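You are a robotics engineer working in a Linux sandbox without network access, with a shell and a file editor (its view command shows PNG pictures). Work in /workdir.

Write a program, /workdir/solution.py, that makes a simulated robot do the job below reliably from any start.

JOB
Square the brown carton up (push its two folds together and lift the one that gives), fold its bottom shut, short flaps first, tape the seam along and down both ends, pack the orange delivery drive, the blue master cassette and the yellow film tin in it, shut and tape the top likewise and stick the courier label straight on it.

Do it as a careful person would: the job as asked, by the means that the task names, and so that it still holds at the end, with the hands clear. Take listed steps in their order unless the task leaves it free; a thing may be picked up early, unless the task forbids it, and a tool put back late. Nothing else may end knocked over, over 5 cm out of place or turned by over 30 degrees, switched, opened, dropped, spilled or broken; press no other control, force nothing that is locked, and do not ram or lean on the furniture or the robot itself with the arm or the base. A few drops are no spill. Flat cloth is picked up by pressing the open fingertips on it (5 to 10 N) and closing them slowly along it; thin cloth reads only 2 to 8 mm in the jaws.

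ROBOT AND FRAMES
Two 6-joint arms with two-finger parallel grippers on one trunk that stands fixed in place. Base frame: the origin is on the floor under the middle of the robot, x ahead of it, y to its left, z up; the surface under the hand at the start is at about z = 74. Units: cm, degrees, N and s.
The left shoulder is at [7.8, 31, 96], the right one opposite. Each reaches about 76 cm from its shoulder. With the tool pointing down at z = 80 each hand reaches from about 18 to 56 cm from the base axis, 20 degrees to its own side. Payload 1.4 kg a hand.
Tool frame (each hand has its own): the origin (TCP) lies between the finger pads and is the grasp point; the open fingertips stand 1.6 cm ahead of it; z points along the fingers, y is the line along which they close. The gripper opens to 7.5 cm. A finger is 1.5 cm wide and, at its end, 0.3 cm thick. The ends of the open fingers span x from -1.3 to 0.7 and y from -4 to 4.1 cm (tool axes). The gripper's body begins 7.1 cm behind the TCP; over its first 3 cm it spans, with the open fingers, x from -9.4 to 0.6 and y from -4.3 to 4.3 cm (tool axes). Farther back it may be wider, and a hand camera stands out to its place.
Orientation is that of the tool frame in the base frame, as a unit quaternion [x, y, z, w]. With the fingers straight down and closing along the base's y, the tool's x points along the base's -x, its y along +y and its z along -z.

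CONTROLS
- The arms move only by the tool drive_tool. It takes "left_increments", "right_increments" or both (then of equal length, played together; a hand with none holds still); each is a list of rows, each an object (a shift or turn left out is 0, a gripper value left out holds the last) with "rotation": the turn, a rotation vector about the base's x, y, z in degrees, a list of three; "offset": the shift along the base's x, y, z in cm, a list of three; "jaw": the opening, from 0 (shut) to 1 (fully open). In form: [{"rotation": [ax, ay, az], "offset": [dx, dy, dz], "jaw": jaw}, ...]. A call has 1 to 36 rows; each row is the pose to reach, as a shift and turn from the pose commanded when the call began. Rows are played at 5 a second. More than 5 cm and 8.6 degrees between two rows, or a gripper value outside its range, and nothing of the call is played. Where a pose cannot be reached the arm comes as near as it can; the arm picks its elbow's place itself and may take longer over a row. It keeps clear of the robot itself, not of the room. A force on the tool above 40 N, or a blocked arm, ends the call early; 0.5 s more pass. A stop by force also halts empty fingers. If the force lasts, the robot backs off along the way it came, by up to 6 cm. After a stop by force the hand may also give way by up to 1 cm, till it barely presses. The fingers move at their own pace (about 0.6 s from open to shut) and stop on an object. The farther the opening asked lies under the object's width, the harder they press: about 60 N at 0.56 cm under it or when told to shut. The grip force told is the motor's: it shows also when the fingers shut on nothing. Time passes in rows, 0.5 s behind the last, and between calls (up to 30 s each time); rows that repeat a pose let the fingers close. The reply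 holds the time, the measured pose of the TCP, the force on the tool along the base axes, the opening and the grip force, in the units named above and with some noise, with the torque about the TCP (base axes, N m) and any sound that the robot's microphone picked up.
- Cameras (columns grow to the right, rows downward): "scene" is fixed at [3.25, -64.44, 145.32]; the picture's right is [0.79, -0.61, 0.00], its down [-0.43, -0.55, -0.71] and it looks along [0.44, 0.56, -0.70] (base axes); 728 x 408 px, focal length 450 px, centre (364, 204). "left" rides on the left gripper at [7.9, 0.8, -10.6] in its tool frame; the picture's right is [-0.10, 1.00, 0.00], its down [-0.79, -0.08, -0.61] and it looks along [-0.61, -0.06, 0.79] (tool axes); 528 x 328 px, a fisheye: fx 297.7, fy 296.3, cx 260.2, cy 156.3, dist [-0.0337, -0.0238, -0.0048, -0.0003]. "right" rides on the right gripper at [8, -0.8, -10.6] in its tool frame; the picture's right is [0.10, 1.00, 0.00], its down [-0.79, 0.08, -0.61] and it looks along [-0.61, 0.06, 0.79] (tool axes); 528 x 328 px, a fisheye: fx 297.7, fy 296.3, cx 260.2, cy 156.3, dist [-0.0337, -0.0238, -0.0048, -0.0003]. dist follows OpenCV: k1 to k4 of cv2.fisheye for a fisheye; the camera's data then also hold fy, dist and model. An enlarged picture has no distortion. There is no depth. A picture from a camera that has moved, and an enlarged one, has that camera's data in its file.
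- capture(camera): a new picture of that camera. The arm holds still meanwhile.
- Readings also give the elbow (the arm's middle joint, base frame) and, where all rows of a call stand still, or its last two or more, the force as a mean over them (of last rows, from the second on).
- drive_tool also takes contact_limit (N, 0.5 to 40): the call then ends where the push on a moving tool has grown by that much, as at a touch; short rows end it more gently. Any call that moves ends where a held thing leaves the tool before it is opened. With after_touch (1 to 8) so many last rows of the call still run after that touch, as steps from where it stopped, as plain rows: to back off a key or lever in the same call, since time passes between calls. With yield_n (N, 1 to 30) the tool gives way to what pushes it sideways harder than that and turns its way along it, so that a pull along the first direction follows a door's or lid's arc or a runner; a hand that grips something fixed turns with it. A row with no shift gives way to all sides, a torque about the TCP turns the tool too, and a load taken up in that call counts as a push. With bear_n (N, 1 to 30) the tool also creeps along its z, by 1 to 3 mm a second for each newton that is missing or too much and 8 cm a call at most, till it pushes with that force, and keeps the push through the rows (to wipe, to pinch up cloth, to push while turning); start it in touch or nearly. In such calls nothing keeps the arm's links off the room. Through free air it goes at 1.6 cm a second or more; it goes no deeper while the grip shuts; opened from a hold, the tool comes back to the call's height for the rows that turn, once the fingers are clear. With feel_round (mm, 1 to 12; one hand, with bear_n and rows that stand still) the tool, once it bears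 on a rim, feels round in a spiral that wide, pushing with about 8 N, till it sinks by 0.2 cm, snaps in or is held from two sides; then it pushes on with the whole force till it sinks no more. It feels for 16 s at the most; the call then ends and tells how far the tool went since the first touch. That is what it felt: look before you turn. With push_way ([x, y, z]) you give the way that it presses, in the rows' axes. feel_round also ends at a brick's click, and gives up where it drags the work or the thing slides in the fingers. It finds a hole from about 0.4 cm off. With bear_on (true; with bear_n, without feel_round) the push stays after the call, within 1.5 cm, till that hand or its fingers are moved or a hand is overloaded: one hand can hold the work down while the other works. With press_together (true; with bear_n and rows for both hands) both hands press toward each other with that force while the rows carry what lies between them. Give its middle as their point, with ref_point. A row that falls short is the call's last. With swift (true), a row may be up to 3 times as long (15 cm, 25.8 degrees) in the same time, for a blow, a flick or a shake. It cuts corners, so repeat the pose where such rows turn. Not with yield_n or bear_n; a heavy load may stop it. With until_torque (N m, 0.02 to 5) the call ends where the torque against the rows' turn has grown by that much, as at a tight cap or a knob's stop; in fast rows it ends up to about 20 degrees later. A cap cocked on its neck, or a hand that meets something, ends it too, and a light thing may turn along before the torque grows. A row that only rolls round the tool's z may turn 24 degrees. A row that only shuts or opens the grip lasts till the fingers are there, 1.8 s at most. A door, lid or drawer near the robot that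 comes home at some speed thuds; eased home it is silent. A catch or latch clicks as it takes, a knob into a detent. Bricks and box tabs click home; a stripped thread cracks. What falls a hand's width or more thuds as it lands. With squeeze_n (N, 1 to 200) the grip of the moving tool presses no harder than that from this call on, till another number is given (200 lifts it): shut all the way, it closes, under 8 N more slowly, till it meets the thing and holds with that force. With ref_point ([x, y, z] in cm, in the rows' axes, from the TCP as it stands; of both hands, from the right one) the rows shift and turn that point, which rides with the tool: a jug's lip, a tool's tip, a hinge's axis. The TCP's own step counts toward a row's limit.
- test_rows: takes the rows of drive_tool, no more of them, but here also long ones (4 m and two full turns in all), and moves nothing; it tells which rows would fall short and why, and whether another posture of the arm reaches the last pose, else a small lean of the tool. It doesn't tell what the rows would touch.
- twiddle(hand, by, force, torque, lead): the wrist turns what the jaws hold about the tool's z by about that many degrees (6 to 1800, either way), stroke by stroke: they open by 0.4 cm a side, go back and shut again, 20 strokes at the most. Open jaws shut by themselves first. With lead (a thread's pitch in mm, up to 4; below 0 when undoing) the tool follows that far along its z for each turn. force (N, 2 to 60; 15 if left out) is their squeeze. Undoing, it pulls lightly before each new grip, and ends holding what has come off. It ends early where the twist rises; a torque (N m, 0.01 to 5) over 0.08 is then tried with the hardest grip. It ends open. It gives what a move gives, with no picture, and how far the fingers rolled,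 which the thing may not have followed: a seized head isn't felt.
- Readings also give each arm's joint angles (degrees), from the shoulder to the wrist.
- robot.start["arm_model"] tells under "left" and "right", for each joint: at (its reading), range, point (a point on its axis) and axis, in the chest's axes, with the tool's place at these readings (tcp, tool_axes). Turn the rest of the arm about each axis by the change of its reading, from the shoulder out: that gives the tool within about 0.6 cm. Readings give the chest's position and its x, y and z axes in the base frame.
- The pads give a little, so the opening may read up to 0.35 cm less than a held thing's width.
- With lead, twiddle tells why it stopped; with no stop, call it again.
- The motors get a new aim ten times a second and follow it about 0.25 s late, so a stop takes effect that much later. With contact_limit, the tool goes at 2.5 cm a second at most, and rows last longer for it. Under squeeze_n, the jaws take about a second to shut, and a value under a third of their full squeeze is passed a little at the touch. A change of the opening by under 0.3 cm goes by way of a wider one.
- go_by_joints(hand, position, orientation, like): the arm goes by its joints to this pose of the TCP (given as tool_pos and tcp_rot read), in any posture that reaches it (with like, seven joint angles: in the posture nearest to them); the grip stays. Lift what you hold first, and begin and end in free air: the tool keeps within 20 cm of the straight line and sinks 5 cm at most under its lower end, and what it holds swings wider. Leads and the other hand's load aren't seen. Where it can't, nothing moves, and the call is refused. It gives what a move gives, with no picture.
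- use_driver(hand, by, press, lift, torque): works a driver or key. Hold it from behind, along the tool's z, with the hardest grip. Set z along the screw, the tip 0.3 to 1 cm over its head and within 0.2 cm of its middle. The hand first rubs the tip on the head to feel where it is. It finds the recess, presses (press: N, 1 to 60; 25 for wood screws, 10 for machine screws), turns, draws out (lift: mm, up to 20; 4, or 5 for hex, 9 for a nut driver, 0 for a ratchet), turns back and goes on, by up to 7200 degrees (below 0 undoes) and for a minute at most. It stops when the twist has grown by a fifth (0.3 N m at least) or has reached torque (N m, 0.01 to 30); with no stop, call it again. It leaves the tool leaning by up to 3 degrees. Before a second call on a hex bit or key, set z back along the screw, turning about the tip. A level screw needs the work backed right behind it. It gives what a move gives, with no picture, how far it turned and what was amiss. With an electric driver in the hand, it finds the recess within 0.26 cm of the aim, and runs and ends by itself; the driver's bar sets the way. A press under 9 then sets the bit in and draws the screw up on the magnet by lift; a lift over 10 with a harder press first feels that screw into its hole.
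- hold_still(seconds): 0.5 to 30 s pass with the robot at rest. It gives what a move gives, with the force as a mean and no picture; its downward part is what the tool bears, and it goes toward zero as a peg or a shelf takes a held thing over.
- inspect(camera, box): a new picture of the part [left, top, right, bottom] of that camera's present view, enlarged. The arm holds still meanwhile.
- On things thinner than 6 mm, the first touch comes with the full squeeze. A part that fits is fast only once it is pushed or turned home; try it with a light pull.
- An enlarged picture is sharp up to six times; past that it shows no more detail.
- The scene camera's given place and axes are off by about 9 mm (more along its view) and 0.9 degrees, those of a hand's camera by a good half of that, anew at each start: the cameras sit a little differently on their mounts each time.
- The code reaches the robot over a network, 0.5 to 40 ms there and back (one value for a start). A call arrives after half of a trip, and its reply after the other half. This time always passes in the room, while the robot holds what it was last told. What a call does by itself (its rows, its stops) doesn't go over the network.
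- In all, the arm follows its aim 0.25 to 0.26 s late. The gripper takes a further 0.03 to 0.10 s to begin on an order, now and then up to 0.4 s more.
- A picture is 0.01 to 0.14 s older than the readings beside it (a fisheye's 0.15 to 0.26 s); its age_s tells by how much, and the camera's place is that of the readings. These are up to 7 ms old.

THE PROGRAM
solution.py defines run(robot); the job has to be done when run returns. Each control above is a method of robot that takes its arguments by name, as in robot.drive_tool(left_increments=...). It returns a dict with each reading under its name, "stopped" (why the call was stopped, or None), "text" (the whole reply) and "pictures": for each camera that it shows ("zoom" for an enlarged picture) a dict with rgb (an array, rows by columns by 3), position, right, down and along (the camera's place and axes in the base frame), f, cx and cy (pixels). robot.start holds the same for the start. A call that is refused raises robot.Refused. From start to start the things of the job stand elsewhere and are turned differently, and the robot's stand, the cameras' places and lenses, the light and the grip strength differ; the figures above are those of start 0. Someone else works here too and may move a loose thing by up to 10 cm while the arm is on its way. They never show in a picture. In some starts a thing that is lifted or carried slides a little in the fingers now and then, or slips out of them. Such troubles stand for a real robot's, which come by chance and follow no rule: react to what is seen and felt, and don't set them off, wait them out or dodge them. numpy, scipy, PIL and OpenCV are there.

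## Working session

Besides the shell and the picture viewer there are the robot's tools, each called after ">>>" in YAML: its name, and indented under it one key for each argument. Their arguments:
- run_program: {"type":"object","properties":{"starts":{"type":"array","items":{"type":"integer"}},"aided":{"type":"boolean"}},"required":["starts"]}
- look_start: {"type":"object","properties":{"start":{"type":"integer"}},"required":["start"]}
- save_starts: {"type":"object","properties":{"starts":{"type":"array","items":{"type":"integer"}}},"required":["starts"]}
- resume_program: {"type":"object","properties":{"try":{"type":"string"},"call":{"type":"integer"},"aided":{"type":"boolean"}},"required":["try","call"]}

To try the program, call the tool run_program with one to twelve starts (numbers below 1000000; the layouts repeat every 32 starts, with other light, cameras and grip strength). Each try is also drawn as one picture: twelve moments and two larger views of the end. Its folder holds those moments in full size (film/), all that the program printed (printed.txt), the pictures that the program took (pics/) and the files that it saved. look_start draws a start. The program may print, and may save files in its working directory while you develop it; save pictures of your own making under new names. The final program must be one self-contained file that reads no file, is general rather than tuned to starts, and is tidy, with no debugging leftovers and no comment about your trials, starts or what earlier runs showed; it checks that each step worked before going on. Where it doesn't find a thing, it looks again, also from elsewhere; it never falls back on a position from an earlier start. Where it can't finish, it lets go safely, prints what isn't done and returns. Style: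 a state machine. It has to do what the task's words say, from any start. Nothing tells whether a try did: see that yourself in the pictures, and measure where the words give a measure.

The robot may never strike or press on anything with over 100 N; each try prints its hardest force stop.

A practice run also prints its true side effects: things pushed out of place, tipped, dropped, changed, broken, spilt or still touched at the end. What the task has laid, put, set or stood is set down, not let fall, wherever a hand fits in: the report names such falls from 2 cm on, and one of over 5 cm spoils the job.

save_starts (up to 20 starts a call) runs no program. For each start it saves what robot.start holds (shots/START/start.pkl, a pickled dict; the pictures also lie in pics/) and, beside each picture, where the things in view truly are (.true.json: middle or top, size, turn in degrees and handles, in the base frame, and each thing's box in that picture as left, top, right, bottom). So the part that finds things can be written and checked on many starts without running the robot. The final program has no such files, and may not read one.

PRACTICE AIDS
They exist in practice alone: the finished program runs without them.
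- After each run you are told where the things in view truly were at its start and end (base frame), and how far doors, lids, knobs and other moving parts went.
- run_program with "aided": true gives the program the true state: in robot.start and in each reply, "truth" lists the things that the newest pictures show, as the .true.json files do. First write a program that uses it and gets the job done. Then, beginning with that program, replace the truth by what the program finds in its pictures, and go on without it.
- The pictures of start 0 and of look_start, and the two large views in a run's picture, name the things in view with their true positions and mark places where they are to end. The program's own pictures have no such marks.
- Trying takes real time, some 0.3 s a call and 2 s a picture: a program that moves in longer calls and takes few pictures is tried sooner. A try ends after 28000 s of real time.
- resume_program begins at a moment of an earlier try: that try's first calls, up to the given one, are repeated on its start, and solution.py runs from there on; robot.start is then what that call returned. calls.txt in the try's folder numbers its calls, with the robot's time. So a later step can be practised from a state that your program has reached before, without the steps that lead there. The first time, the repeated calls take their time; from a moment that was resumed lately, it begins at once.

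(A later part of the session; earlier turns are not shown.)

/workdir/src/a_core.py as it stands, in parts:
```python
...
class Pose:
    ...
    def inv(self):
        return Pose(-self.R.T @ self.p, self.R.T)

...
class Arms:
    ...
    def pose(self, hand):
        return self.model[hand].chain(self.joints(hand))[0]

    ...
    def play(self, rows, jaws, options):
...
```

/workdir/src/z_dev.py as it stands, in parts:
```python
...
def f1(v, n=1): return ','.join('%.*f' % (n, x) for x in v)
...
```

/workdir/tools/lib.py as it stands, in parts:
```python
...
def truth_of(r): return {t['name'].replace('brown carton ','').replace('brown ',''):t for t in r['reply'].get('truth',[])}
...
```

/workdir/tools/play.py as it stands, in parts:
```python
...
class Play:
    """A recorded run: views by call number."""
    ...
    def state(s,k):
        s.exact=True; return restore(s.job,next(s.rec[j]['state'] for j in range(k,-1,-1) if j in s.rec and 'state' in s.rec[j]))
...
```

```bash
cd /workdir; cat > tmp/g1.py <<'E'
exec(open('/workdir/tools/play.py').read())
for run,st,a,b in ((79,12,205,213),(79,13,205,213),(79,42,289,297),(76,36,541,548),(79,15,200,222)):
    P=Play(run,st); P.state(b); print('--',st)
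    for k in range(a,b):
        r=P.rec.get(k); y=r['reply']
        if r['name']!='drive_tool': print(k,r['name'],r['args'].get('camera'),y.get('t')); continue
        P.A.reading=y
        T=truth_of(r); g=T.get('red tape gun')
        print(k,'t%.1f'%y['t'],'n',len(r['args'].get('right_increments',[])),'w%.2f g%.0f'%(y['right_width'],y['right_grip_force']),f1(P.A.pose('right').p),f1(y['right_force'],0),g and (f1(g['centre']),f1(P.A.pose('right').inv()@g['handles'][0])),y.get('heard'),y['stopped'])
E
python3 tmp/g1.py; cat runs/079_*start12/printed.txt | tail -12 | cut -c1-300
```

```text
-- 12
205 t276.6 n 6 w5.96 g0 50.9,-51.5,77.4 0,0,1 ('54.6,-45.8,76.9', '-2.7,-0.2,-1.0') None None
206 t277.8 n 1 w2.18 g60 50.9,-51.4,77.3 -0,1,-0 ('54.6,-45.9,76.9', '-2.7,-0.0,-1.1') None None
207 t279.5 n 6 w0.00 g43 52.1,-51.0,88.2 0,0,-1 ('54.7,-47.1,76.9', '-10.4,0.5,6.6') None None
208 hold_still None 280.5
209 capture left None
210 t281.6 n 34 w0.00 g43 52.2,-51.2,88.6 -0,1,1 ('54.7,-47.1,76.9', '-10.5,-0.0,7.0') None stopped in row 1 (right hand): the held thing left the tool; the commanded pose is now the measured one
211 t282.3 n 1 w0.00 g42 53.0,-50.5,90.6 -1,-0,-1 ('54.7,-47.1,76.9', '-13.3,-0.2,6.7') None None
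212 t283.7 n 4 w0.00 g43 53.2,-50.0,96.6 0,0,-1 None None None
-- 13
205 t267.0 n 6 w5.97 g0 43.8,-47.2,77.4 -2,2,2 ('46.8,-41.4,76.9', '-3.2,-0.7,-1.2') None None
206 t268.1 n 1 w2.17 g59 43.7,-47.0,77.3 -0,-1,1 ('46.8,-41.4,76.9', '-3.1,-0.5,-1.3') None None
207 t269.9 n 6 w0.00 g45 44.9,-46.7,88.0 0,-1,-1 ('47.2,-43.6,76.9', '-10.7,0.8,6.2') None None
208 hold_still None 270.9
209 capture left None
210 t272.2 n 19 w0.00 g46 45.0,-46.8,88.1 1,-1,0 ('47.2,-43.6,76.9', '-10.8,0.6,6.3') None stopped in row 1 (right hand): the held thing left the tool; the commanded pose is now the measured one
211 t273.1 n 1 w0.00 g45 45.9,-46.2,90.1 2,-2,-1 ('47.2,-43.6,76.9', '-13.4,0.2,6.1') None None
212 t274.4 n 4 w0.00 g45 46.3,-45.8,96.1 2,-2,-1 ('47.2,-43.6,76.9', '-18.7,-0.4,8.4') None None
-- 42
289 t387.6 n 6 w6.01 g0 41.6,-52.0,77.9 -2,1,2 ('47.5,-46.9,76.9', '-2.0,0.4,0.0') None None
290 t388.7 n 1 w2.18 g51 41.6,-52.0,77.9 0,-1,1 ('47.5,-47.0,76.9', '-1.9,0.5,0.0') None None
291 t390.4 n 6 w0.00 g39 42.7,-51.8,88.5 1,-2,-0 ('47.3,-48.7,76.9', '-9.9,0.9,7.4') None None
292 hold_still None 391.5
293 capture left None
294 t392.6 n 29 w0.00 g40 42.7,-51.9,88.6 0,0,-0 ('47.3,-48.7,76.9', '-9.9,0.8,7.5') None stopped in row 1 (right hand): the held thing left the tool; the commanded pose is now the measured one
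295 t393.3 n 1 w0.00 g40 43.9,-51.4,90.6 1,-2,-1 ('47.3,-48.7,76.9', '-12.8,0.3,7.3') None None
296 t394.6 n 4 w0.00 g40 44.3,-51.2,96.7 0,2,-1 None None None
-- 36
541 t737.6 n 6 w5.99 g0 50.5,-48.5,77.6 -0,1,0 ('54.8,-42.7,76.9', '-2.3,0.1,-0.5') None None
542 t738.5 n 1 w2.18 g52 50.4,-48.4,77.5 0,-0,1 ('54.9,-42.7,76.9', '-2.3,0.3,-0.7') None None
543 t740.2 n 6 w2.44 g0 50.9,-47.7,87.3 2,-2,-3 ('54.7,-45.5,77.6', '-9.7,3.2,5.8') None None
544 hold_still None 741.3
545 capture left None
546 t742.5 n 20 w0.00 g40 50.9,-47.7,87.8 -0,-0,0 ('55.6,-47.3,76.9', '-10.3,6.0,6.3') None stopped in row 1 (right hand): the held thing left the tool; the commanded pose is now the measured one
547 t743.2 n 1 w0.00 g41 52.0,-47.0,90.3 -0,-0,-2 ('55.6,-47.3,76.9', '-13.6,5.4,6.4') None None
-- 15
200 capture right None
201 t269.0 n 17 w5.97 g0 39.9,-45.8,86.2 0,-0,0 ('45.8,-41.5,76.9', '-6.3,1.0,7.2') None None
202 hold_still None 270.0
203 capture right None
204 t271.0 n 1 w5.97 g0 39.7,-46.0,86.2 2,-1,-0 ('45.8,-41.5,76.9', '-6.1,0.9,7.3') None None
205 t272.8 n 6 w5.97 g0 39.7,-46.1,77.3 -0,0,0 ('45.8,-41.5,76.9', '-1.7,0.9,-0.6') None None
206 t273.7 n 1 w2.18 g58 39.6,-46.0,77.2 0,-1,2 ('46.0,-41.7,76.9', '-1.6,1.2,-0.5') None None
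207 t275.5 n 6 w2.18 g58 39.9,-45.8,86.1 -0,-0,-5 ('46.1,-41.6,85.6', '-1.9,1.1,-0.4') None None
208 hold_still None 276.5
209 capture left None
210 t283.6 n 28 w2.18 g58 48.9,-7.7,116.3 3,2,-1 ('53.5,-9.7,110.2', '-2.0,-1.0,-0.4') None None
211 t284.9 n 4 w2.18 g58 51.1,-8.6,114.4 -2,0,-6 ('54.7,-9.8,107.8', '-2.3,-1.1,-0.6') None None
212 hold_still None 286.0
213 capture left None
214 t287.0 n 2 w2.18 g58 53.4,-9.9,113.0 4,1,-1 ('57.8,-11.6,106.8', '-2.2,-1.0,-0.4') None None
215 t289.3 n 9 w2.18 g58 56.6,-11.8,106.6 6,0,-1 ('60.1,-13.1,99.9', '-2.3,-1.4,-0.7') None None
216 t290.1 n 1 w2.18 g58 56.7,-12.1,106.0 4,1,-2 ('60.0,-13.2,99.3', '-2.4,-1.2,-0.6') None None
217 t291.4 n 3 w2.18 g58 54.7,-10.9,105.5 -3,-1,-6 ('58.0,-12.4,98.8', '-2.3,-1.5,-0.9') None None
218 t292.1 n 1 w2.18 g58 54.7,-10.9,105.7 -3,-2,-7 ('58.0,-12.4,99.0', '-2.3,-1.5,-0.8') None None
219 t293.4 n 4 w2.18 g58 54.2,-10.6,106.1 9,-3,-3 ('57.8,-12.4,99.3', '-2.1,-1.7,-0.9') None None
220 t294.2 n 1 w2.18 g58 54.0,-10.6,106.9 5,-4,-6 ('57.6,-12.5,100.1', '-2.2,-1.7,-0.9') rip None
221 t294.9 n 1 w2.18 g58 54.0,-10.6,108.0 -1,-5,-8 ('57.6,-12.5,101.4', '-2.3,-1.8,-1.0') None None
```

```bash
cd /workdir; sed -n 10,60p runs/079_*start12/log.txt | cut -c1-230; cat tools/ne.py
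```

```text
#148 t177 == square_up L[9.8,13.1,-8.0] F0,-0,0 w7.5| R[-10.7,17.1,-10.6] F-1,0,0 w7.5|  box 43.9,-9.4,79.5 y-1 r-0 p90 th52
#161 t205 == stand_up L[8.9,13.4,8.3] F0,-0,-0 w7.5| R[-12.9,8.7,8.4] F0,-0,-1 w7.5|  box 41.2,-3.3,85.4 y-15 r-0 p180 th88 bot 1/4/-1/-1
#174 t224 == short_flaps L[8.0,15.6,8.1] F0,0,1 w7.5| R[-8.4,6.1,7.0] F-0,-0,0 w7.5|  box 41.1,-3.7,85.4 y-18 r-0 p-180 th87 bot 94/96/-1/-1 top 0/0/1/0
#197 t265 == long_flaps L[-4.9,1.0,-0.3] F0,-0,-21 w3.6| R[-0.0,-9.4,5.5] F-1,-5,3 w0.0|  box 43.4,-5.6,85.4 y-116 r-0 p-180 th90 bot 92/92/90/90 top 0/0/0/1
#200 t268 == turn_gun L[-4.9,1.0,-0.3] F0,-0,-21 w3.6|  box 43.4,-5.6,85.4 y-116 r-0 p-180 th90 bot 92/92/90/90 top 0/0/0/1
#207 t280 == take_gun L[-4.8,0.9,-0.3] F0,-0,-21 w3.6|  true 38.3,-21.1,-13.1 a91|  box 43.4,-5.6,85.4 y-116 r-0 p-180 th90 bot 92/92/90/90 top 0/0/0/1?
  #210 stopped: stopped in row 1 (right hand): the held thing left the tool; the commanded pose is now the measured one
!! #210 tape: stopped in row 1 (right hand): the held thing left the tool; the commanded pose is now the measured one
#210 t282    L[-4.3,0.8,1.6] F0,-0,-0 w3.6|  true 36.7,-21.1,-13.0 a92|  box 44.6,-6.5,85.4 y-116 r-0 p-180 th89 bot 88/88/76/78 top 0/0/0/1?
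#236 t320 == long_flaps L[-6.5,2.2,-0.9] F2,-0,-23 w3.6| R[-0.1,-8.8,5.2] F-0,-4,3 w0.0|  box 42.5,-5.4,85.4 y-116 r-0 p-180 th89 bot 99/107/90/91 top 0/0/0/3
#239 t323 == turn_gun L[-6.5,2.1,-0.9] F2,-0,-23 w3.6|  box 42.5,-5.4,85.4 y-116 r-0 p-180 th89 bot 99/107/90/91 top 0/0/0/3
#246 t334 == take_gun L[-6.4,2.1,-0.9] F2,-0,-23 w3.6|  true 39.2,-20.4,-6.1 a85|  box 42.5,-5.5,85.4 y-116 r-0 p180 th89 bot 99/107/90/91 top 0/0/0/3
  #252 sight shift -0.6 roller 8.5,1.1,2.9
#252 t344    L[-6.5,2.2,-0.9] F2,-0,-23 w3.6| R[9.0,1.3,3.0] F-0.5,-0.7,-0.2 w2.2|  true 8.6,1.9,2.8 a8|  box 42.5,-5.5,85.4 y-116 r-0 p180 th89 bot 99/107/90/91 top 0/0/0/3
  #260 on the far end .x..x
  #272 on the flaps .x.x
  #282 along the seam .x.xxxxx
  #305 heard: snap
  #306 on the near end ..........
!! #306 tape: the tape did not take on the near end
#306 t403    L[-1.2,5.4,-0.6] F2,-2,-21 w0.0| R[-16.6,2.8,-3.8] F0.2,-0.3,-0.5 w2.2|  true -16.6,3.0,-3.9 a33|  box 42.1,-6.5,85.3 y-116 r-0 p-180 th89 bot 95/93/90/90 top 0/0/-9/11
  #311 LACK 16 put_back right
  #325 LACK 5 carry right
#344 t475 == long_flaps L[-7.5,1.2,-0.9] F3,0,-25 w3.6| R[0.1,-9.5,5.3] F-0,-4,3 w0.0|  box 43.8,-5.1,85.4 y-118 r0 p180 th89 bot 93/94/90/90 top 0/0/1/4
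#347 t478 == turn_gun L[-7.5,1.2,-0.9] F3,0,-25 w3.6|  box 43.8,-5.2,85.4 y-118 r0 p-180 th89 bot 93/94/90/90 top 0/0/1/4
#354 t489 == take_gun L[-7.4,1.2,-0.9] F3,0,-25 w3.6|  true 40.2,-20.0,-5.1 a90|  box 43.8,-5.2,85.4 y-118 r0 p180 th89 bot 93/95/90/90 top 0/0/1/4
  #360 sight shift 0.2 roller 8.2,0.2,2.8
#360 t499    L[-7.5,1.2,-0.9] F3,0,-25 w3.6| R[8.5,0.9,2.9] F-0.5,-0.7,-0.2 w2.2|  true 8.3,0.5,2.7 a8|  box 43.8,-5.2,85.4 y-118 r0 p-180 th89 bot 93/95/90/90 top 0/0/0/5
  #369 on the far end .x..x
  #379 on the flaps .x.x
  #389 along the seam xx.xxxxx
  #408 heard: snap
  #409 on the near end x.x..x..
#410 t556 == tape L[-1.0,6.4,2.7] F4,-1,2 w0.0| R[-16.4,2.3,-4.2] F-1.6,-2.6,1.7 w2.2|  true -16.3,1.9,-4.4 a33|  box 43.6,-5.9,85.4 y-117 r-0 p-180 th89 bot 91/91/90/90 top 0/0/-1/8?
  #411 LACK 16 put_back right
#416 t574 == lay_gun_down  box 43.6,-5.9,85.4 y-117 r0 p180 th89 bot 91?/91/90/90? top 0/0/-1?/1
  #429 contrast 71 67 69 69 66 66 64 62 62 64 64 48 50 50 49 16 21 32 40
  #429 contrast -- -- -- --
  #429 contrast 124 114 110 120
#432 t593 == check_tape L[-2.3,3.8,4.9] F1,-0,3 w0.0| R[8.2,-9.9,8.8] F-1,-1,1 w7.5|  box 44.0,-6.2,85.4 y-117 r-0 p-180 th89 bot 91/91/90/90 top 0/0/-1/1
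  #433 LACK 3 carry left
  #444 see carton  0.54 err -0.5,0.3,-89.7,-2.8
  #451 see carton  0.41 err -1.4,0.4,88.5,8.2
  ROOM -0.5 feel.plan {'pitch': 35}
#454 t631 == turn_over L[-8.4,-9.4,3.0] F-2,-1,-1 w0.0| R[-14.5,12.5,14.8] F-1,0,1 w7.5|  box 54.9,-9.4,84.3 y10 r-88 p-86 th89 bot 90?/90?/90?/90 top 1/1/1/1
  #458 stopped: stopped in row 1 (right hand): the force on the tool passed its limit at 40 N (the readings are from after the stop); the commanded pose is now the measured one
!! #458 pack: stopped in row 1 (right hand): the force on the tool passed its limit at 40 N (the readings are from after the stop); the commanded pose is now the measured one
#458 t639    R[-10.7,6.8,8.8] F0,0,0 w0.0|  box 66.0,-3.1,84.3 y-10 r-88 p-93 th89 bot 90?/90?/90?/90 top 1/1/1/0
  #472 see carton  0.50 err -0.2,0.3,-88.8,-1.6
  #479 see carton NO 0.29 err 0.6,0.2,-87.0,-12.4
  #486 see carton  0.47 err 0.2,0.5,-88.8,-6.4
# ne.py run starts: near-end traces (true roller)
import sys,re
exec(open('/workdir/tools/play.py').read())
run=int(sys.argv[1])
for st in map(int,sys.argv[2:]):
    P=Play(run,st); txt=open(rundir((run,st))+'/log.txt').read()
    for k0 in map(int,re.findall(r'#(\d+) along the seam',txt)):
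        P.state(k0); out=[]; last=None
        for k in range(k0+4,k0+60):
            r=P.rec.get(k)
            if not r or r['name']!='drive_tool' or 'left_increments' in r['args']: 
                if out: break
                continue
            A=P.A; A.reading=r['reply']; T=truth_upto(P.rec,k); g=T['red tape gun']; c=np.array(g['centre']); E=A.pose('right')@Gun.TAPING_HOLD.inv()
            B,_=true_box(T); B=Pose(B.p+4.98*Z,turn(Z,wrap(heading(B.R[:,0])+28,180)-28))
            R=Rotation.align_vectors([unit(c-g['handles'][0])],[E.R@unit(vec(9.35,1.75,0))])[0].as_matrix()@E.R
            p=B.inv()@(c+R@vec(14.1,-5,0)); h=(r['reply'].get('heard') or '').replace('snap','S').replace('rip','r').replace(', ','')
            if h or last is None or np.linalg.norm(p-last)>.35: out.append('%.1f/%.1f%s'%(p[0]+11.6,p[2],h)); last=p
        print(st,k0,'x%.1f y%.1f'%(B.p[0],p[1]),' '.join(out))
```

```bash
cd /workdir; grep contrast runs/079_*/log.txt | cut -c1-260
```

```text
runs/079_start12/log.txt:  #429 contrast 71 67 69 69 66 66 64 62 62 64 64 48 50 50 49 16 21 32 40
runs/079_start12/log.txt:  #429 contrast -- -- -- --
runs/079_start12/log.txt:  #429 contrast 124 114 110 120
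runs/079_start13/log.txt:  #422 contrast 68 72 72 72 71 70 66 62 64 66 67 70 69 70 3 57 59 62 64
runs/079_start13/log.txt:  #422 contrast -- -- -- --
runs/079_start13/log.txt:  #422 contrast 120 120 114 47
runs/079_start15/log.txt:  #287 contrast 73 75 74 75 73 72 71 68 66 64 67 69 72 72 73 72 71 70 18
runs/079_start15/log.txt:  #287 contrast -- -- -- --
runs/079_start15/log.txt:  #287 contrast 113 113 111 108
runs/079_start15/log.txt:  #535 contrast 76 76 73 74 75 72 71 71 69 65 65 68 68 70 70 71 71 70 80
runs/079_start15/log.txt:  #535 contrast 16 16 14 14
runs/079_start15/log.txt:  #535 contrast 82 63 54 47
runs/079_start16/log.txt:  #497 contrast 58 63 64 64 62 59 59 56 57 57 60 62 62 53 50 50 49 42 44
runs/079_start16/log.txt:  #497 contrast -- -- -- --
runs/079_start16/log.txt:  #497 contrast 85 83 86 41
runs/079_start17/log.txt:  #274 contrast 66 71 70 69 67 66 63 63 64 61 63 68 69 69 70 67 67 68 83
runs/079_start17/log.txt:  #274 contrast -- -- -- --
runs/079_start17/log.txt:  #274 contrast 129 105 101 105
runs/079_start17/log.txt:  #535 contrast 69 72 73 70 71 68 64 64 60 60 63 65 67 68 70 69 69 69 81
runs/079_start17/log.txt:  #535 contrast -- -- -- --
runs/079_start17/log.txt:  #535 contrast 128 99 96 84
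runs/079_start18/log.txt:  #298 contrast 79 71 73 78 78 73 71 68 67 66 66 66 65 63 65 65 59 59 89
runs/079_start18/log.txt:  #298 contrast -- -- -- --
runs/079_start18/log.txt:  #298 contrast 113 103 97 98
runs/079_start18/log.txt:  #555 contrast 73 76 77 78 77 75 76 76 72 71 69 69 64 62 66 64 65 67 84
runs/079_start18/log.txt:  #555 contrast 22 23 19 20
runs/079_start18/log.txt:  #555 contrast 113 63 49 49
runs/079_start21/log.txt:  #270 contrast 71 73 75 78 74 71 67 65 60 58 56 53 54 54 57 57 59 60 61
runs/079_start21/log.txt:  #270 contrast -- -- -- --
runs/079_start21/log.txt:  #270 contrast 97 89 81 77
runs/079_start21/log.txt:  #517 contrast 69 68 69 70 71 69 67 66 62 59 62 61 59 59 59 60 62 63 65
runs/079_start21/log.txt:  #517 contrast 28 25 22 21
runs/079_start21/log.txt:  #517 contrast 53 39 31 25
runs/079_start39/log.txt:  #271 contrast 84 76 78 76 75 69 70 68 65 65 67 70 71 71 72 70 71 70 77
runs/079_start39/log.txt:  #271 contrast -- -- -- --
runs/079_start39/log.txt:  #271 contrast 100 99 99 100
runs/079_start39/log.txt:  #576 contrast 78 84 78 76 76 73 70 66 65 66 69 70 72 71 71 71 71 72 75
runs/079_start39/log.txt:  #576 contrast -- -- -- --
runs/079_start39/log.txt:  #576 contrast 77 65 58 43
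runs/079_start42/log.txt:  #411 contrast 75 77 74 73 81 77 77 63 52 45 42 40 42 41 40 30 32 34 36
runs/079_start42/log.txt:  #411 contrast -- -- -- --
runs/079_start42/log.txt:  #411 contrast 121 113 110 106
```

```bash
cd /workdir; python3 tools/ne.py 79 12 13 15 17 42; cat tools/side.py; python3 tools/side.py 79 12 13 42 15 17 18 21 39
```

```text
12 282 x42.1 y3.5 -1.0/1.4 -1.1/-0.2 0.0/-0.8 -1.3/-1.0 -1.1/-0.8 0.0/-0.9 -1.5/-1.0 -1.3/-2.5 -0.0/-2.6 0.0/-3.6 0.0/-4.1 -0.0/-4.9 -0.2/-5.5 -0.2/-4.5S -4.9/-4.0 -5.2/-3.9
12 389 x43.5 y2.1 -0.7/1.8 -1.0/1.6 -1.4/-0.5 -0.1/-1.0r -1.5/-1.1 -1.1/-2.4 0.0/-2.4r -0.2/-3.2 -0.1/-4.1r -0.1/-4.6 0.0/-5.3 -0.1/-5.7 -0.2/-5.3 -0.3/-5.0S -4.7/-4.4
13 283 x43.0 y2.9 -0.8/1.5 -1.0/-0.5 -0.1/-1.0 -1.4/-0.8 -1.2/-1.1 -0.1/-2.0 -1.2/-1.6 -1.2/-2.6 -0.0/-3.2 -0.1/-3.9 -0.0/-4.6 -0.0/-5.1 -0.0/-5.7 -0.1/-6.2 0.0/-5.0 -0.1/-4.9S -4.5/-4.0
13 382 x42.2 y2.4 -0.3/0.8 -0.6/0.6 -0.6/-1.1 -0.1/-1.8r -1.7/-1.5 -1.5/-3.2 -0.1/-3.6r 0.1/-4.6 -0.1/-5.2 0.2/-5.9 -0.1/-6.5 -0.3/-6.0S -4.8/-4.9
15 244 x44.3 y1.5 -0.2/1.6 -0.5/-0.3 0.1/-0.7r -1.4/-1.0 -0.6/-2.6 -0.9/-2.7 -0.0/-3.1r 0.0/-3.9 -0.0/-4.5r -0.1/-5.2 -0.1/-6.0 -0.1/-5.6 -0.2/-5.3S -4.9/-4.3
15 493 x43.9 y0.7 0.8/2.1 -0.9/1.6 -0.7/-0.7 -0.0/-0.8r -1.7/-1.1 -1.0/-2.6 -0.2/-3.0 -0.2/-3.0r -0.2/-3.7 -0.2/-4.5r -0.1/-4.9Sr -0.3/-4.8Sr -0.2/-4.4S -4.5/-4.5
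17 233 x44.2 y1.8 -0.8/1.6 -1.0/-0.6 -0.1/-0.9r -1.2/-0.7 -1.0/-2.5 -0.0/-2.7r -0.1/-3.2 -0.1/-3.8 -0.1/-4.4r -0.2/-5.1 -0.1/-5.6 -0.2/-4.9 -0.2/-4.7S -4.9/-4.1
17 491 x45.0 y3.2 -0.4/1.6 -0.7/1.6 -0.6/-0.6 -0.2/-1.0 -1.5/-1.0 -0.8/-1.0 -0.2/-1.0r -1.2/-0.7 -0.8/-2.5 -0.2/-3.0r -0.3/-4.3 -0.2/-4.6 -0.2/-5.4 -0.4/-4.1 -0.3/-3.9S -4.4/-4.5
42 370 x44.0 y1.0 -0.3/1.1 -0.5/1.2 -0.8/-0.9 0.0/-0.9r -0.9/-1.2 -1.4/-2.9 -0.1/-2.9r 0.0/-3.4 -0.1/-4.3r -0.1/-5.0 -0.1/-5.4 -0.2/-5.9 -0.1/-5.5 -0.2/-5.3S -4.6/-5.0
import sys,re
exec(open('/workdir/tools/play.py').read())
run=int(sys.argv[1])
for st in map(int,sys.argv[2:]):
    P=Play(run,st); txt=open(rundir((run,st))+'/log.txt').read()
    for k0 in map(int,re.findall(r'#(\d+) sight shift',txt)):
        P.state(k0); out=[]; last=None; B0=None
        for k in range(k0-3,k0+52):
            r=P.rec.get(k)
            if not r or r['name']!='drive_tool' or 'left_increments' in r['args']: continue
            A=P.A; A.reading=r['reply']; T=truth_upto(P.rec,k); g=T['red tape gun']; c=np.array(g['centre']); E=A.pose('right')@Gun.TAPING_HOLD.inv()
            B,_=true_box(T,set(truth_of(r))); B=Pose(B.p+4.98*Z,turn(Z,wrap(heading(B.R[:,0])+28,180)-28)); B0=B0 or B
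            R=Rotation.align_vectors([unit(c-g['handles'][0])],[E.R@unit(vec(9.35,1.75,0))])[0].as_matrix()@E.R
            p=B.inv()@(c+R@vec(14.1,-5,0)); q=B0.inv()@(E@Gun.ROLLER); h=(r['reply'].get('heard') or '').replace('snap','S').replace('rip','r').replace(', ','')
            if last is None or abs(p[0]-last[0])>2.6 or 'S' in h: out.append('%.0f:%.1f/%.1f%s'%(p[0],p[1],q[1],h)); last=p
            if p[0]<-11 and p[2]<-2.5: break
        print(st,k0,' '.join(out),'end %.1f/%.1f box moved'%(p[1],q[1]),f1(B0.inv()@B.p),'%.0f'%heading((B0.inv()@B).R[:,0]))
12 252 10:1.5/1.2 15:1.0/0.5 12:0.5/0.2 9:-0.2/-0.6r 5:0.8/0.5 2:0.6/0.4r -2:1.2/0.7r -5:1.1/0.7r -8:1.1/0.6r -13:2.8/1.0 end 2.9/1.1 box moved 0.1,-1.1,-0.1 -0
12 360 10:0.5/1.0 14:0.9/1.0 11:-0.2/0.3 9:-0.1/0.2r 5:0.4/0.6r 2:0.3/0.6r -2:0.5/0.7r -5:0.3/0.5r -9:0.6/0.7r -12:1.2/0.6 end 1.2/0.2 box moved 0.1,-0.7,-0.0 0
13 252 10:1.2/1.5 14:1.3/1.4 11:0.7/1.2 9:1.1/1.2 5:1.5/1.4 1:1.0/1.5r -3:1.0/1.7r -7:1.1/1.8 -10:2.4/2.1 -12:2.3/2.0 end 2.3/2.1 box moved -0.2,-0.4,-0.0 -1
13 351 10:1.0/1.4 14:1.6/1.7 12:0.5/0.9 9:1.1/1.3 6:1.1/1.2r 3:1.0/1.3 0:0.7/0.9r -4:0.9/1.1r -7:0.6/1.0r -12:1.4/1.1 end 1.8/1.1 box moved 0.3,-0.5,0.0 1
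42 236 10:-0.5/-1.0 14:0.0/-0.8 12:-0.3/-0.9 9:-0.2/-0.9 5:0.4/-0.4 32:-28.3/-29.0S 23:-24.1/-35.8 18:-22.0/-21.1 24:-24.6/-1.2 28:-26.5/-35.2 32:-28.5/-29.2 end -28.5/-29.2 box moved -0.1,-0.3,-0.0 0
42 335 10:0.8/0.3 15:0.8/0.0 11:-0.6/-0.9 9:0.5/-0.2r 5:0.4/-0.1 2:0.5/0.1 -1:0.4/-0.1r -5:0.4/0.1r -8:0.5/0.1r -12:0.9/-0.0 end 1.3/0.3 box moved 0.0,-0.0,0.0 -0
42 598 10:0.5/0.2 15:-1.2/-1.5 12:-1.7/-1.7 45:-9.6/-29.7S 36:-9.8/-36.6 30:-9.8/-25.0 36:-9.8/-34.7 end -9.8/-2.1 box moved -2.9,-3.6,-0.0 -21
15 213 10:0.1/-0.1 14:0.4/-0.0 12:-0.3/-0.3 9:0.1/-0.1 5:0.2/-0.1 2:0.3/0.1r -2:0.0/-0.1r -5:0.5/0.2r -8:0.7/0.3r -12:0.8/0.1 end 0.0/-0.6 box moved -0.0,0.1,0.0 -0
15 462 10:-0.2/-0.5 15:0.3/-0.2 12:-0.2/-0.5 9:-0.0/-0.2 6:0.2/-0.1 2:0.5/0.2r -1:0.4/-0.0r -5:0.6/0.3r -8:0.2/-0.3 -11:0.0/-1.0 end 0.7/-0.2 box moved 0.0,0.0,-0.0 -0
17 201 10:0.1/-0.1 15:0.6/0.2 12:-0.3/-0.2 9:0.0/-0.1 5:0.6/0.3 2:0.7/0.3r -2:0.8/0.5r -5:0.6/0.4r -9:0.6/0.4 -12:1.3/0.8 end 1.1/0.8 box moved -0.0,0.0,0.0 0
17 462 10:-1.3/-2.3 15:-0.5/-1.3 12:-0.3/-1.1r 12:-0.3/-1.2Sr 9:-0.1/-1.2 5:0.4/-0.6 2:0.6/-0.6 -2:0.8/-0.1r -5:0.9/-0.1r -8:1.2/0.4r -12:1.9/0.8 end 1.8/0.6 box moved -0.0,-0.0,0.0 0
18 227 10:0.4/-0.7 14:0.8/-0.3 11:0.3/-0.6 8:0.6/-0.5 5:0.5/-0.6 2:0.7/-0.5 -2:0.6/-0.4 -6:0.4/-0.5r -9:0.7/-0.3r -13:0.2/-0.8 end 0.4/-0.6 box moved -0.0,0.1,0.0 -0
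18 484 10:1.5/-0.8 14:0.7/-1.8 11:0.3/-1.9 9:0.6/-1.7r 5:0.4/-1.8r 2:0.1/-2.0r -2:0.4/-1.9r -5:0.2/-1.8r -8:-0.6/-2.7r -13:0.1/-2.1 end 0.5/-1.8 box moved -0.0,-0.0,-0.0 0
21 201 10:0.4/0.2 14:0.8/0.5 12:-0.1/-0.0 9:-0.0/-0.1 5:0.4/0.2r 2:0.4/0.3 -2:0.5/0.4r -5:0.6/0.3r -9:1.0/0.5r -13:1.3/0.4 end 1.2/0.4 box moved 0.0,0.0,0.0 0
21 444 10:0.2/0.3 15:0.9/0.8 11:-0.2/0.1 9:-0.3/-0.1 5:0.3/0.4 2:0.4/0.4r -2:0.4/0.4r -5:0.5/0.4r -9:0.6/0.3r -12:0.7/0.3 end 1.4/0.6 box moved 0.0,0.0,0.0 0
39 201 10:0.3/-0.1 15:0.2/-0.3 12:-0.2/-0.5 9:-0.2/-0.6r 5:0.2/-0.3 2:0.2/-0.1r -2:0.4/0.0r -5:0.3/0.0r -8:0.5/-0.2 -13:1.1/0.3 end 1.0/0.2 box moved 0.0,0.2,-0.0 -0
39 501 10:-0.6/-1.0 15:0.4/0.1 12:-0.2/-0.4 9:0.0/-0.1 5:0.1/-0.1 2:0.1/-0.0 -1:0.6/0.3r -5:0.9/0.4r -8:0.8/0.1r -12:1.5/0.7 end 1.2/0.1 box moved 0.0,0.0,-0.0 -0
```

```bash
cd /workdir; cat src/e_eyes.py
```

```text
# ---------------------------------------------------------------- finding things

def finger_parts(opening):
    """The fingers as the hand's camera sees them, in the tool frame."""
    sections = ((1.6, 0.3, 0.17, -0.7), (0.9, 0.5, 0.28, -1.4), (-2, 0.6, 0.8, -3.2), (-5, 0.65, 2.05, -5.1), (-6.3, 0.65, 2.25, -6.1))
    rings = np.array([[(front, thick, z), (back, 0, z), (front, 0.4 * thick, z)] for z, front, thick, back in sections]) + opening / 2 * Y
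    return [np.vstack(some) * (1, side, 1) for side in (1, -1) for some in (rings[:3], rings[2:])]


class Eyes:
    """Takes pictures and finds the things in them."""

    # How far off things may be: an arm's joints, its seat's shift and tilt, and its camera's turn; the scene camera's pose.
    FIXES = {**dict.fromkeys(HANDS, (0.5, 0.8, 0.5, 3, 2, 3, 1.2, 0.6, 0.6, 0.4, 1.2, 0.4, 0.4, 0.4)),
             "scene": (0.7, 0.7, 0.7, 0.5, 0.5, 0.5)}
    CELL = 0.5
    MAP = np.stack(np.meshgrid(np.arange(16, 100, CELL), np.arange(-80, 65, CELL), TABLE, indexing="ij"), -1)[:, :, 0]

    def __init__(self, arms, pilot):
        self.arms, self.pilot = arms, pilot
        self.mount = {}  # each camera's pose, a hand's in its tool frame
        self.fixes = {camera: np.zeros(len(spread)) for camera, spread in self.FIXES.items()}
        self.front = None  # x of the table's front edge
        self.worktop = self.bare = None  # on the map: where the job's things may lie, and the distance to other things

    # ---- pictures

    def view(self, camera, picture):
        """A picture just taken, with the camera where the calibration puts it and the robot's own parts marked."""
        arms, view = self.arms, View.of(picture, (0.2, 0.2) if camera == "scene" else (0.15, 0.35))
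        view.camera = camera
        if camera in HANDS:
            fingers = finger_parts(max(arms.width(camera), 0))
            view.pose = self.mount.get(camera) or arms.read_pose(camera).inv() @ view.pose
            view.seen[int(view.project(vec(0.6, 0, -5.8))[1]):] = 0
            sighting = Sighting(view, {"dark": range(4)})
            if camera not in self.mount:
                sighting.spread = np.repeat((0.35, 0.2), 3)
                refine([sighting], lambda _: fingers, vec(0), np.eye(1), (25, 18, 14, 10, 7, 5, 4, 3))
            view.seen &= 1 - cv2.dilate(sighting.silhouette(fingers, range(4), sighting.shift)[0], np.ones((11, 11), np.uint8))
            view.pose, view.angles = sighting.camera(sighting.shift), arms.joints(camera) - arms.model[camera].bias
        self.mount.setdefault(camera, view.pose)
        self.place(view)
        for hand in set(HANDS) - {camera}:
            centres, radii = self.pilot.balls(hand, arms.joints(hand), arms.width(hand), laden=False)
            links = np.vstack([np.linspace(end, centres[-1], 9) for end in (arms.model[hand].points[0], centres[-4])])
            view.hide(np.vstack([centres, links]), np.r_[radii + 1.8, [5.0] * len(links)])
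        return view

    def place(self, view):
        """Set a view's pose by the calibration; returns how it shifts and turns with each of its camera's fixes."""
        fixes, mount = self.fixes[view.camera], self.mount[view.camera]
        if view.camera not in HANDS:
            view.pose = Pose(mount.p + fixes[:3], from_rotvec(fixes[3:]) @ mount.R)
            return np.eye(6)
        model = self.arms.model[view.camera]
        model.bias = fixes[:6].copy()
        model.seat = placing(model.points[0], model.points[0] + fixes[6:9], from_rotvec([*fixes[9:11], 0]))
        tool, points, axes = model.chain(view.angles + model.bias)
        view.pose = tool @ Pose(R=from_rotvec(fixes[11:])) @ mount
        points, axes = np.vstack([points, points[[0, 0]], [tool.p] * 3]), np.vstack([axes, X, Y, tool.R.T])
        return np.insert(np.hstack([np.radians(np.cross(axes, view.pose.p - points)), axes]), 6, np.eye(3, 6), 0).T

    def look(self, cameras):
        self.arms.rest()
        return [self.view(camera, self.arms.robot.capture(camera=camera)["pictures"][camera]) for camera in cameras]

    def lookout(self, targets, radius, aside=0, lean=10):
        """Take the hands to where their cameras see the targets past the open fingers, and take their pictures."""
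        pilot, step, distance = self.pilot, {}, 22 + 0.9 * radius

        def plan(hand, yaw, pitch, share):
            sight = vec(8.0, 0, -10.6) + share * distance * turn(Y, -np.clip(20 + radius, 25, 34)) @ Z
            axes = turn(Z, pilot.outward(hand, targets[hand]) - SIDE[hand] * yaw) @ turn(Y, -pitch) @ DOWN
            return [{**step, hand: placing(sight, targets[hand], axes)}]

        for hand in targets:
            (step,) = pilot.steps(plan, pilot.solids(), OPENING, hand=[hand], share=(1.0, 0.85, 1.2, 1.45),
                                  yaw=sorted(range(-60, 61, 15), key=lambda yaw: abs(yaw - aside)),
                                  pitch=sorted(range(-20, 41, 10), key=lambda pitch: abs(pitch - lean)))
        pilot.go(step, dict.fromkeys(targets, OPENING))
        return self.look(targets)

    def mosaic(self, views, colour, height):
        """On the map, from -1 to 1, how well the views agree on a colour at a height over the table."""
        grid, votes, weights = self.MAP + height * Z, 0.0, 0.0
        for view in views:
            sharpness = (view.focal[0] / np.linalg.norm(grid - view.pose.p, axis=-1) / view.doubt[0]) ** 2
            votes = votes + sharpness * view.sample(grid, view.colour(colour))
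            weights = weights + sharpness * view.sample(grid, view.seen.astype(np.float32))
        return votes / (weights + 3.0)

    # ---- finding one thing

    def search(self, thing, views, allowed, rest):
        """The values, with x and y where the map allows, at which a thing's patches match the views best from above."""
        parts = thing.parts([0, 0, 0, *rest])
        count = int((np.linalg.norm(np.vstack(parts)[:, :2], axis=1).max() + 3) / self.CELL)
        steps = np.arange(-count, count + 1) * self.CELL
        grid = slab(steps, steps, [0]).reshape(len(steps), len(steps), 3)
        layers, taken = [], np.False_
        for colour, chosen in reversed(thing.patches.items()):
            columns = Solids([np.vstack([parts[k] * (1, 1, 0) + z * Z for z in (-99, 99)]) for k in chosen])
            distance = columns.distance(grid)
            inside, ring = distance < 0, (distance > 1) & (distance < 3) & (colour != "pale")
            template = (inside & ~taken) / (inside & ~taken).sum() - 0.5 * ring / max(ring.sum(), 1)
            layers.append((self.mosaic(views, colour, parts[chosen[0]][:, 2].max() - TABLE), template))
            taken = inside | taken
        best = (-math.inf, None)
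        for yaw in thing.YAWS:
            spin = cv2.getRotationMatrix2D((count, count), yaw, 1)
            scores = sum(cv2.filter2D(votes, -1, cv2.warpAffine(template, spin, template.shape), borderType=cv2.BORDER_CONSTANT)
                         for votes, template in layers) + 9 * allowed
            if scores.max() > best[0]:
                best = (scores.max(), vec(*self.MAP.reshape(-1, 3)[scores.argmax(), :2], yaw, *rest))
        return best[1]

    @staticmethod
    def sightings(thing, views, values, spare=3.0, detail=10):
        middle, radius = thing.bounds(values)
        cuts = [view.facing(middle, radius + spare, int(detail * min(radius + spare, 20))) for view in views]
        return [Sighting(cut, thing.patches) for cut in cuts if cut.seen.mean() > 0.25]

    def fit(self, thing, views, guess):
        """The share of a thing's outline that agrees with the views near a guess, and its values there."""
        size, rough = len(guess), self.sightings(thing, views, guess, 6.0, 3)
        guess = climb(lambda tried: sum(sighting.cover(parts, sighting.shift) for parts in [thing.parts(tried)] for sighting in rough),
                      np.array(guess, float), np.diag((0.4, 0.4, 2.5, 2.5)[:size]))
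        sightings = self.sightings(thing, views, guess)
        ties = np.diag(1 / vec(3, 3, 15, 10)[:size])
        return refine(sightings, thing.parts, guess, ties, (10, 7, 5, 4, 3))[::-1] if sightings else (0.0, guess)

    def measure(self, thing, views, allowed=None):
        """Bring a thing's values up to date from the views, searching near it or where allowed; tells if they show it."""
        fits = [self.fit(thing, views, thing.values)]
        if fits[0][0] < 0.75:
            if allowed is None:
                allowed = np.linalg.norm(self.MAP - thing.frame.p, axis=-1) < 14
            fits += [self.fit(thing, views, self.search(thing, views, allowed, rest)) for rest in thing.variants()]
        share, values = max(fits, key=lambda fit: fit[0])
        if share > 0.4:
            thing.values = values
        return share > 0.4

    def locate(self, thing, hands=HANDS):
        """Look at a thing, from other sides and over the whole table if need be; returns the views that show it."""
        for aside, lean, wider in ((0, 10, 0), (35, 0, 8), (-35, 20, 8), (0, 0, 4), (20, 25, 0)):
            if wider == 4:
                thing.values = self.search(thing, self.look_round(), self.worktop, thing.values[3:])
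            middle, radius = thing.bounds()
            views = self.lookout(dict.fromkeys(hands, middle), radius + wider, aside, lean)
            if len(hands) > 1 or wider:
                views += self.look(["scene"])
            if self.measure(thing, views) and np.linalg.norm(thing.bounds()[0] - middle) < 4 + wider:
                return views
        raise Trouble(f"the {thing.name} was not found")

    @staticmethod
    def find_label(views, frame):
        """How well the colourless label stands out from the carton near a frame, from -1 to 1, and its yaw in the frame."""
        grid = sheet(12, 8)
        template = np.clip(4 * (np.abs(grid) - (5, 2.8, 1)).max(-1), -1, 1)
        colours = [(2 * ramp(view.strength, 0.2, 0.4) - 1) * view.seen for view in views]

        def match(values):
            points = frame @ Pose((*values[:2], 0), turn(Z, values[2])) @ grid
            return np.mean([template * view.sample(points, colour) for view, colour in zip(views, colours)])

        values = climb(match, np.zeros(3), np.diag((0.15, 0.15, 0.7)))
        return match(values), values[2]

    @staticmethod
    def tape_contrast(views, frame, xs):
        """For places along a frame's x axis, the step in colour at both edges of the tape; NaN where it is hidden."""
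        ys, best, middle = np.arange(-50, 51) / 10, np.full(len(xs), np.nan), np.arange(35, 66)
        grid = frame @ slab(np.add.outer(xs, (-0.3, 0, 0.3)).ravel(), ys, [0]).reshape(-1, len(ys), 3)
        for view in views:
            logs = cv2.blur(np.log(view.sample(grid, view.smooth) + 4), (7, 3))[1::3]
            steps = [logs[:, middle + 18 * side] - logs[:, middle + 30 * side] for side in (1, -1)]
            contrast = np.sqrt(np.maximum((steps[0] * steps[1]).sum(-1), 0))
            shows = view.sample(grid, view.seen)[1::3, 15:-15].all(1) & (unit(frame.inv() @ view.pose.p)[2] > 0.2)
            best = np.fmax(best, np.where(shows, contrast[:, contrast[shows].sum(0).argmax()], np.nan))
        return best

    # ---- the first look round

    def look_round(self):
        return (self.lookout({"left": vec(54, 30, TABLE), "right": vec(52, -42, TABLE)}, 24, lean=5) + self.look(["scene"]) +
                self.lookout({"left": vec(60, 12, TABLE), "right": vec(56, -8, TABLE)}, 28, lean=10))

    def calibrate(self, carton, views):
        """Find the flat carton and the errors of the arms and cameras together; returns the share of outline that agrees."""
        for first in (True, False):
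            parts, (middle, _) = carton.parts(), carton.bounds()
            sightings, levers, ties = [], [], [np.diag(1 / np.concatenate([(9, 9, 30), *self.FIXES.values()]))]
            for view in views:
                lever = np.hstack([np.zeros((6, 3))] + [self.place(view) if camera == view.camera else np.zeros((6, len(fixes)))
                                                        for camera, fixes in self.fixes.items()])
                if view.camera in HANDS:  # the fingertips lie near where they are read
                    to_tool = view.pose.R @ self.mount[view.camera].inv().p
                    ties.append((lever[:3] + np.cross(np.radians(lever[3:]), to_tool, axis=0)) / 1.2)
                whole = Sighting(view, carton.patches)
                shift = climb(lambda tried: whole.cover(parts, tried), np.zeros(6), np.eye(6)[3:]) if first else np.zeros(6)
                sighting = Sighting(view.facing(view.pose @ (whole.camera(shift).inv() @ middle), 24, 220), carton.patches)
                sighting.shift, sighting.spread = shift, sighting.spread * (1.0 if first else 0.4)
                sightings.append(sighting)
                levers.append(lever)
            values, share = refine(sightings, lambda tried: carton.parts([*tried[:3], carton.FLAT]),
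                                   np.r_[carton.values[:3], -np.concatenate(list(self.fixes.values()))], np.vstack(ties),
                                   (25, 18, 14, 10, 7, 5) if first else (10, 7, 5, 4, 3), levers)
            carton.values[:3] = values[:3]
            for fixes, change in zip(self.fixes.values(), np.split(values[3:], (14, 28))):
                fixes += change
        return share

    def survey(self, carton, others):
        """Find the carton and calibrate on it; then map the table and find the other things roughly."""
        arms = self.arms
        views = [] if self.mount else [self.view(camera, picture) for camera, picture in arms.robot.start["pictures"].items()]
        views += self.look_round()
        carton.values = self.search(carton, views, self.MAP[..., 0] < 66, [carton.FLAT])
        close = []
        for aside, lean in ((0, 5), (45, -10), (40, 30), (-40, 30), (-45, -5)):
            close += self.lookout(dict.fromkeys(HANDS, carton.bounds()[0]), 16, aside, lean)
        if self.calibrate(carton, close + [view for view in views if view.camera == "scene"]) < 0.55:
            self.fixes = {camera: 0 * fixes for camera, fixes in self.fixes.items()}
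            raise Trouble("the flat carton was not found")
        views += close
        for view in views:
            self.place(view)
        arms.aim = {hand: arms.pose(hand) for hand in HANDS}
        pale, (x, y, _) = self.mosaic(views, "pale", 0), np.moveaxis(self.MAP, -1, 0)
        self.front = x[np.argmax((pale > 0.2).mean(1) > 0.25), 0]
        self.worktop = (x > self.front) & (x < self.front + 48) & (y < 40)
        for thing in others:
            thing.values = self.search(thing, views, self.worktop, [])
        known = (self.pilot.solids().distance(self.MAP + 0.5 * Z) < 5) & self.worktop
        bare = cv2.medianBlur(((pale > -0.3) & (x > self.front) | known).astype(np.uint8), 9)
        self.bare = cv2.distanceTransform(bare, cv2.DIST_L2, 5) * self.CELL

    def bare_table(self, points):
        """How far points are from the table's edges and from what lies on it besides the job's things."""
        cells = np.clip(np.round((points - self.MAP[0, 0])[..., :2] / self.CELL).astype(int), 0, np.subtract(self.bare.shape, 1))
        return self.bare[cells[..., 0], cells[..., 1]]
```

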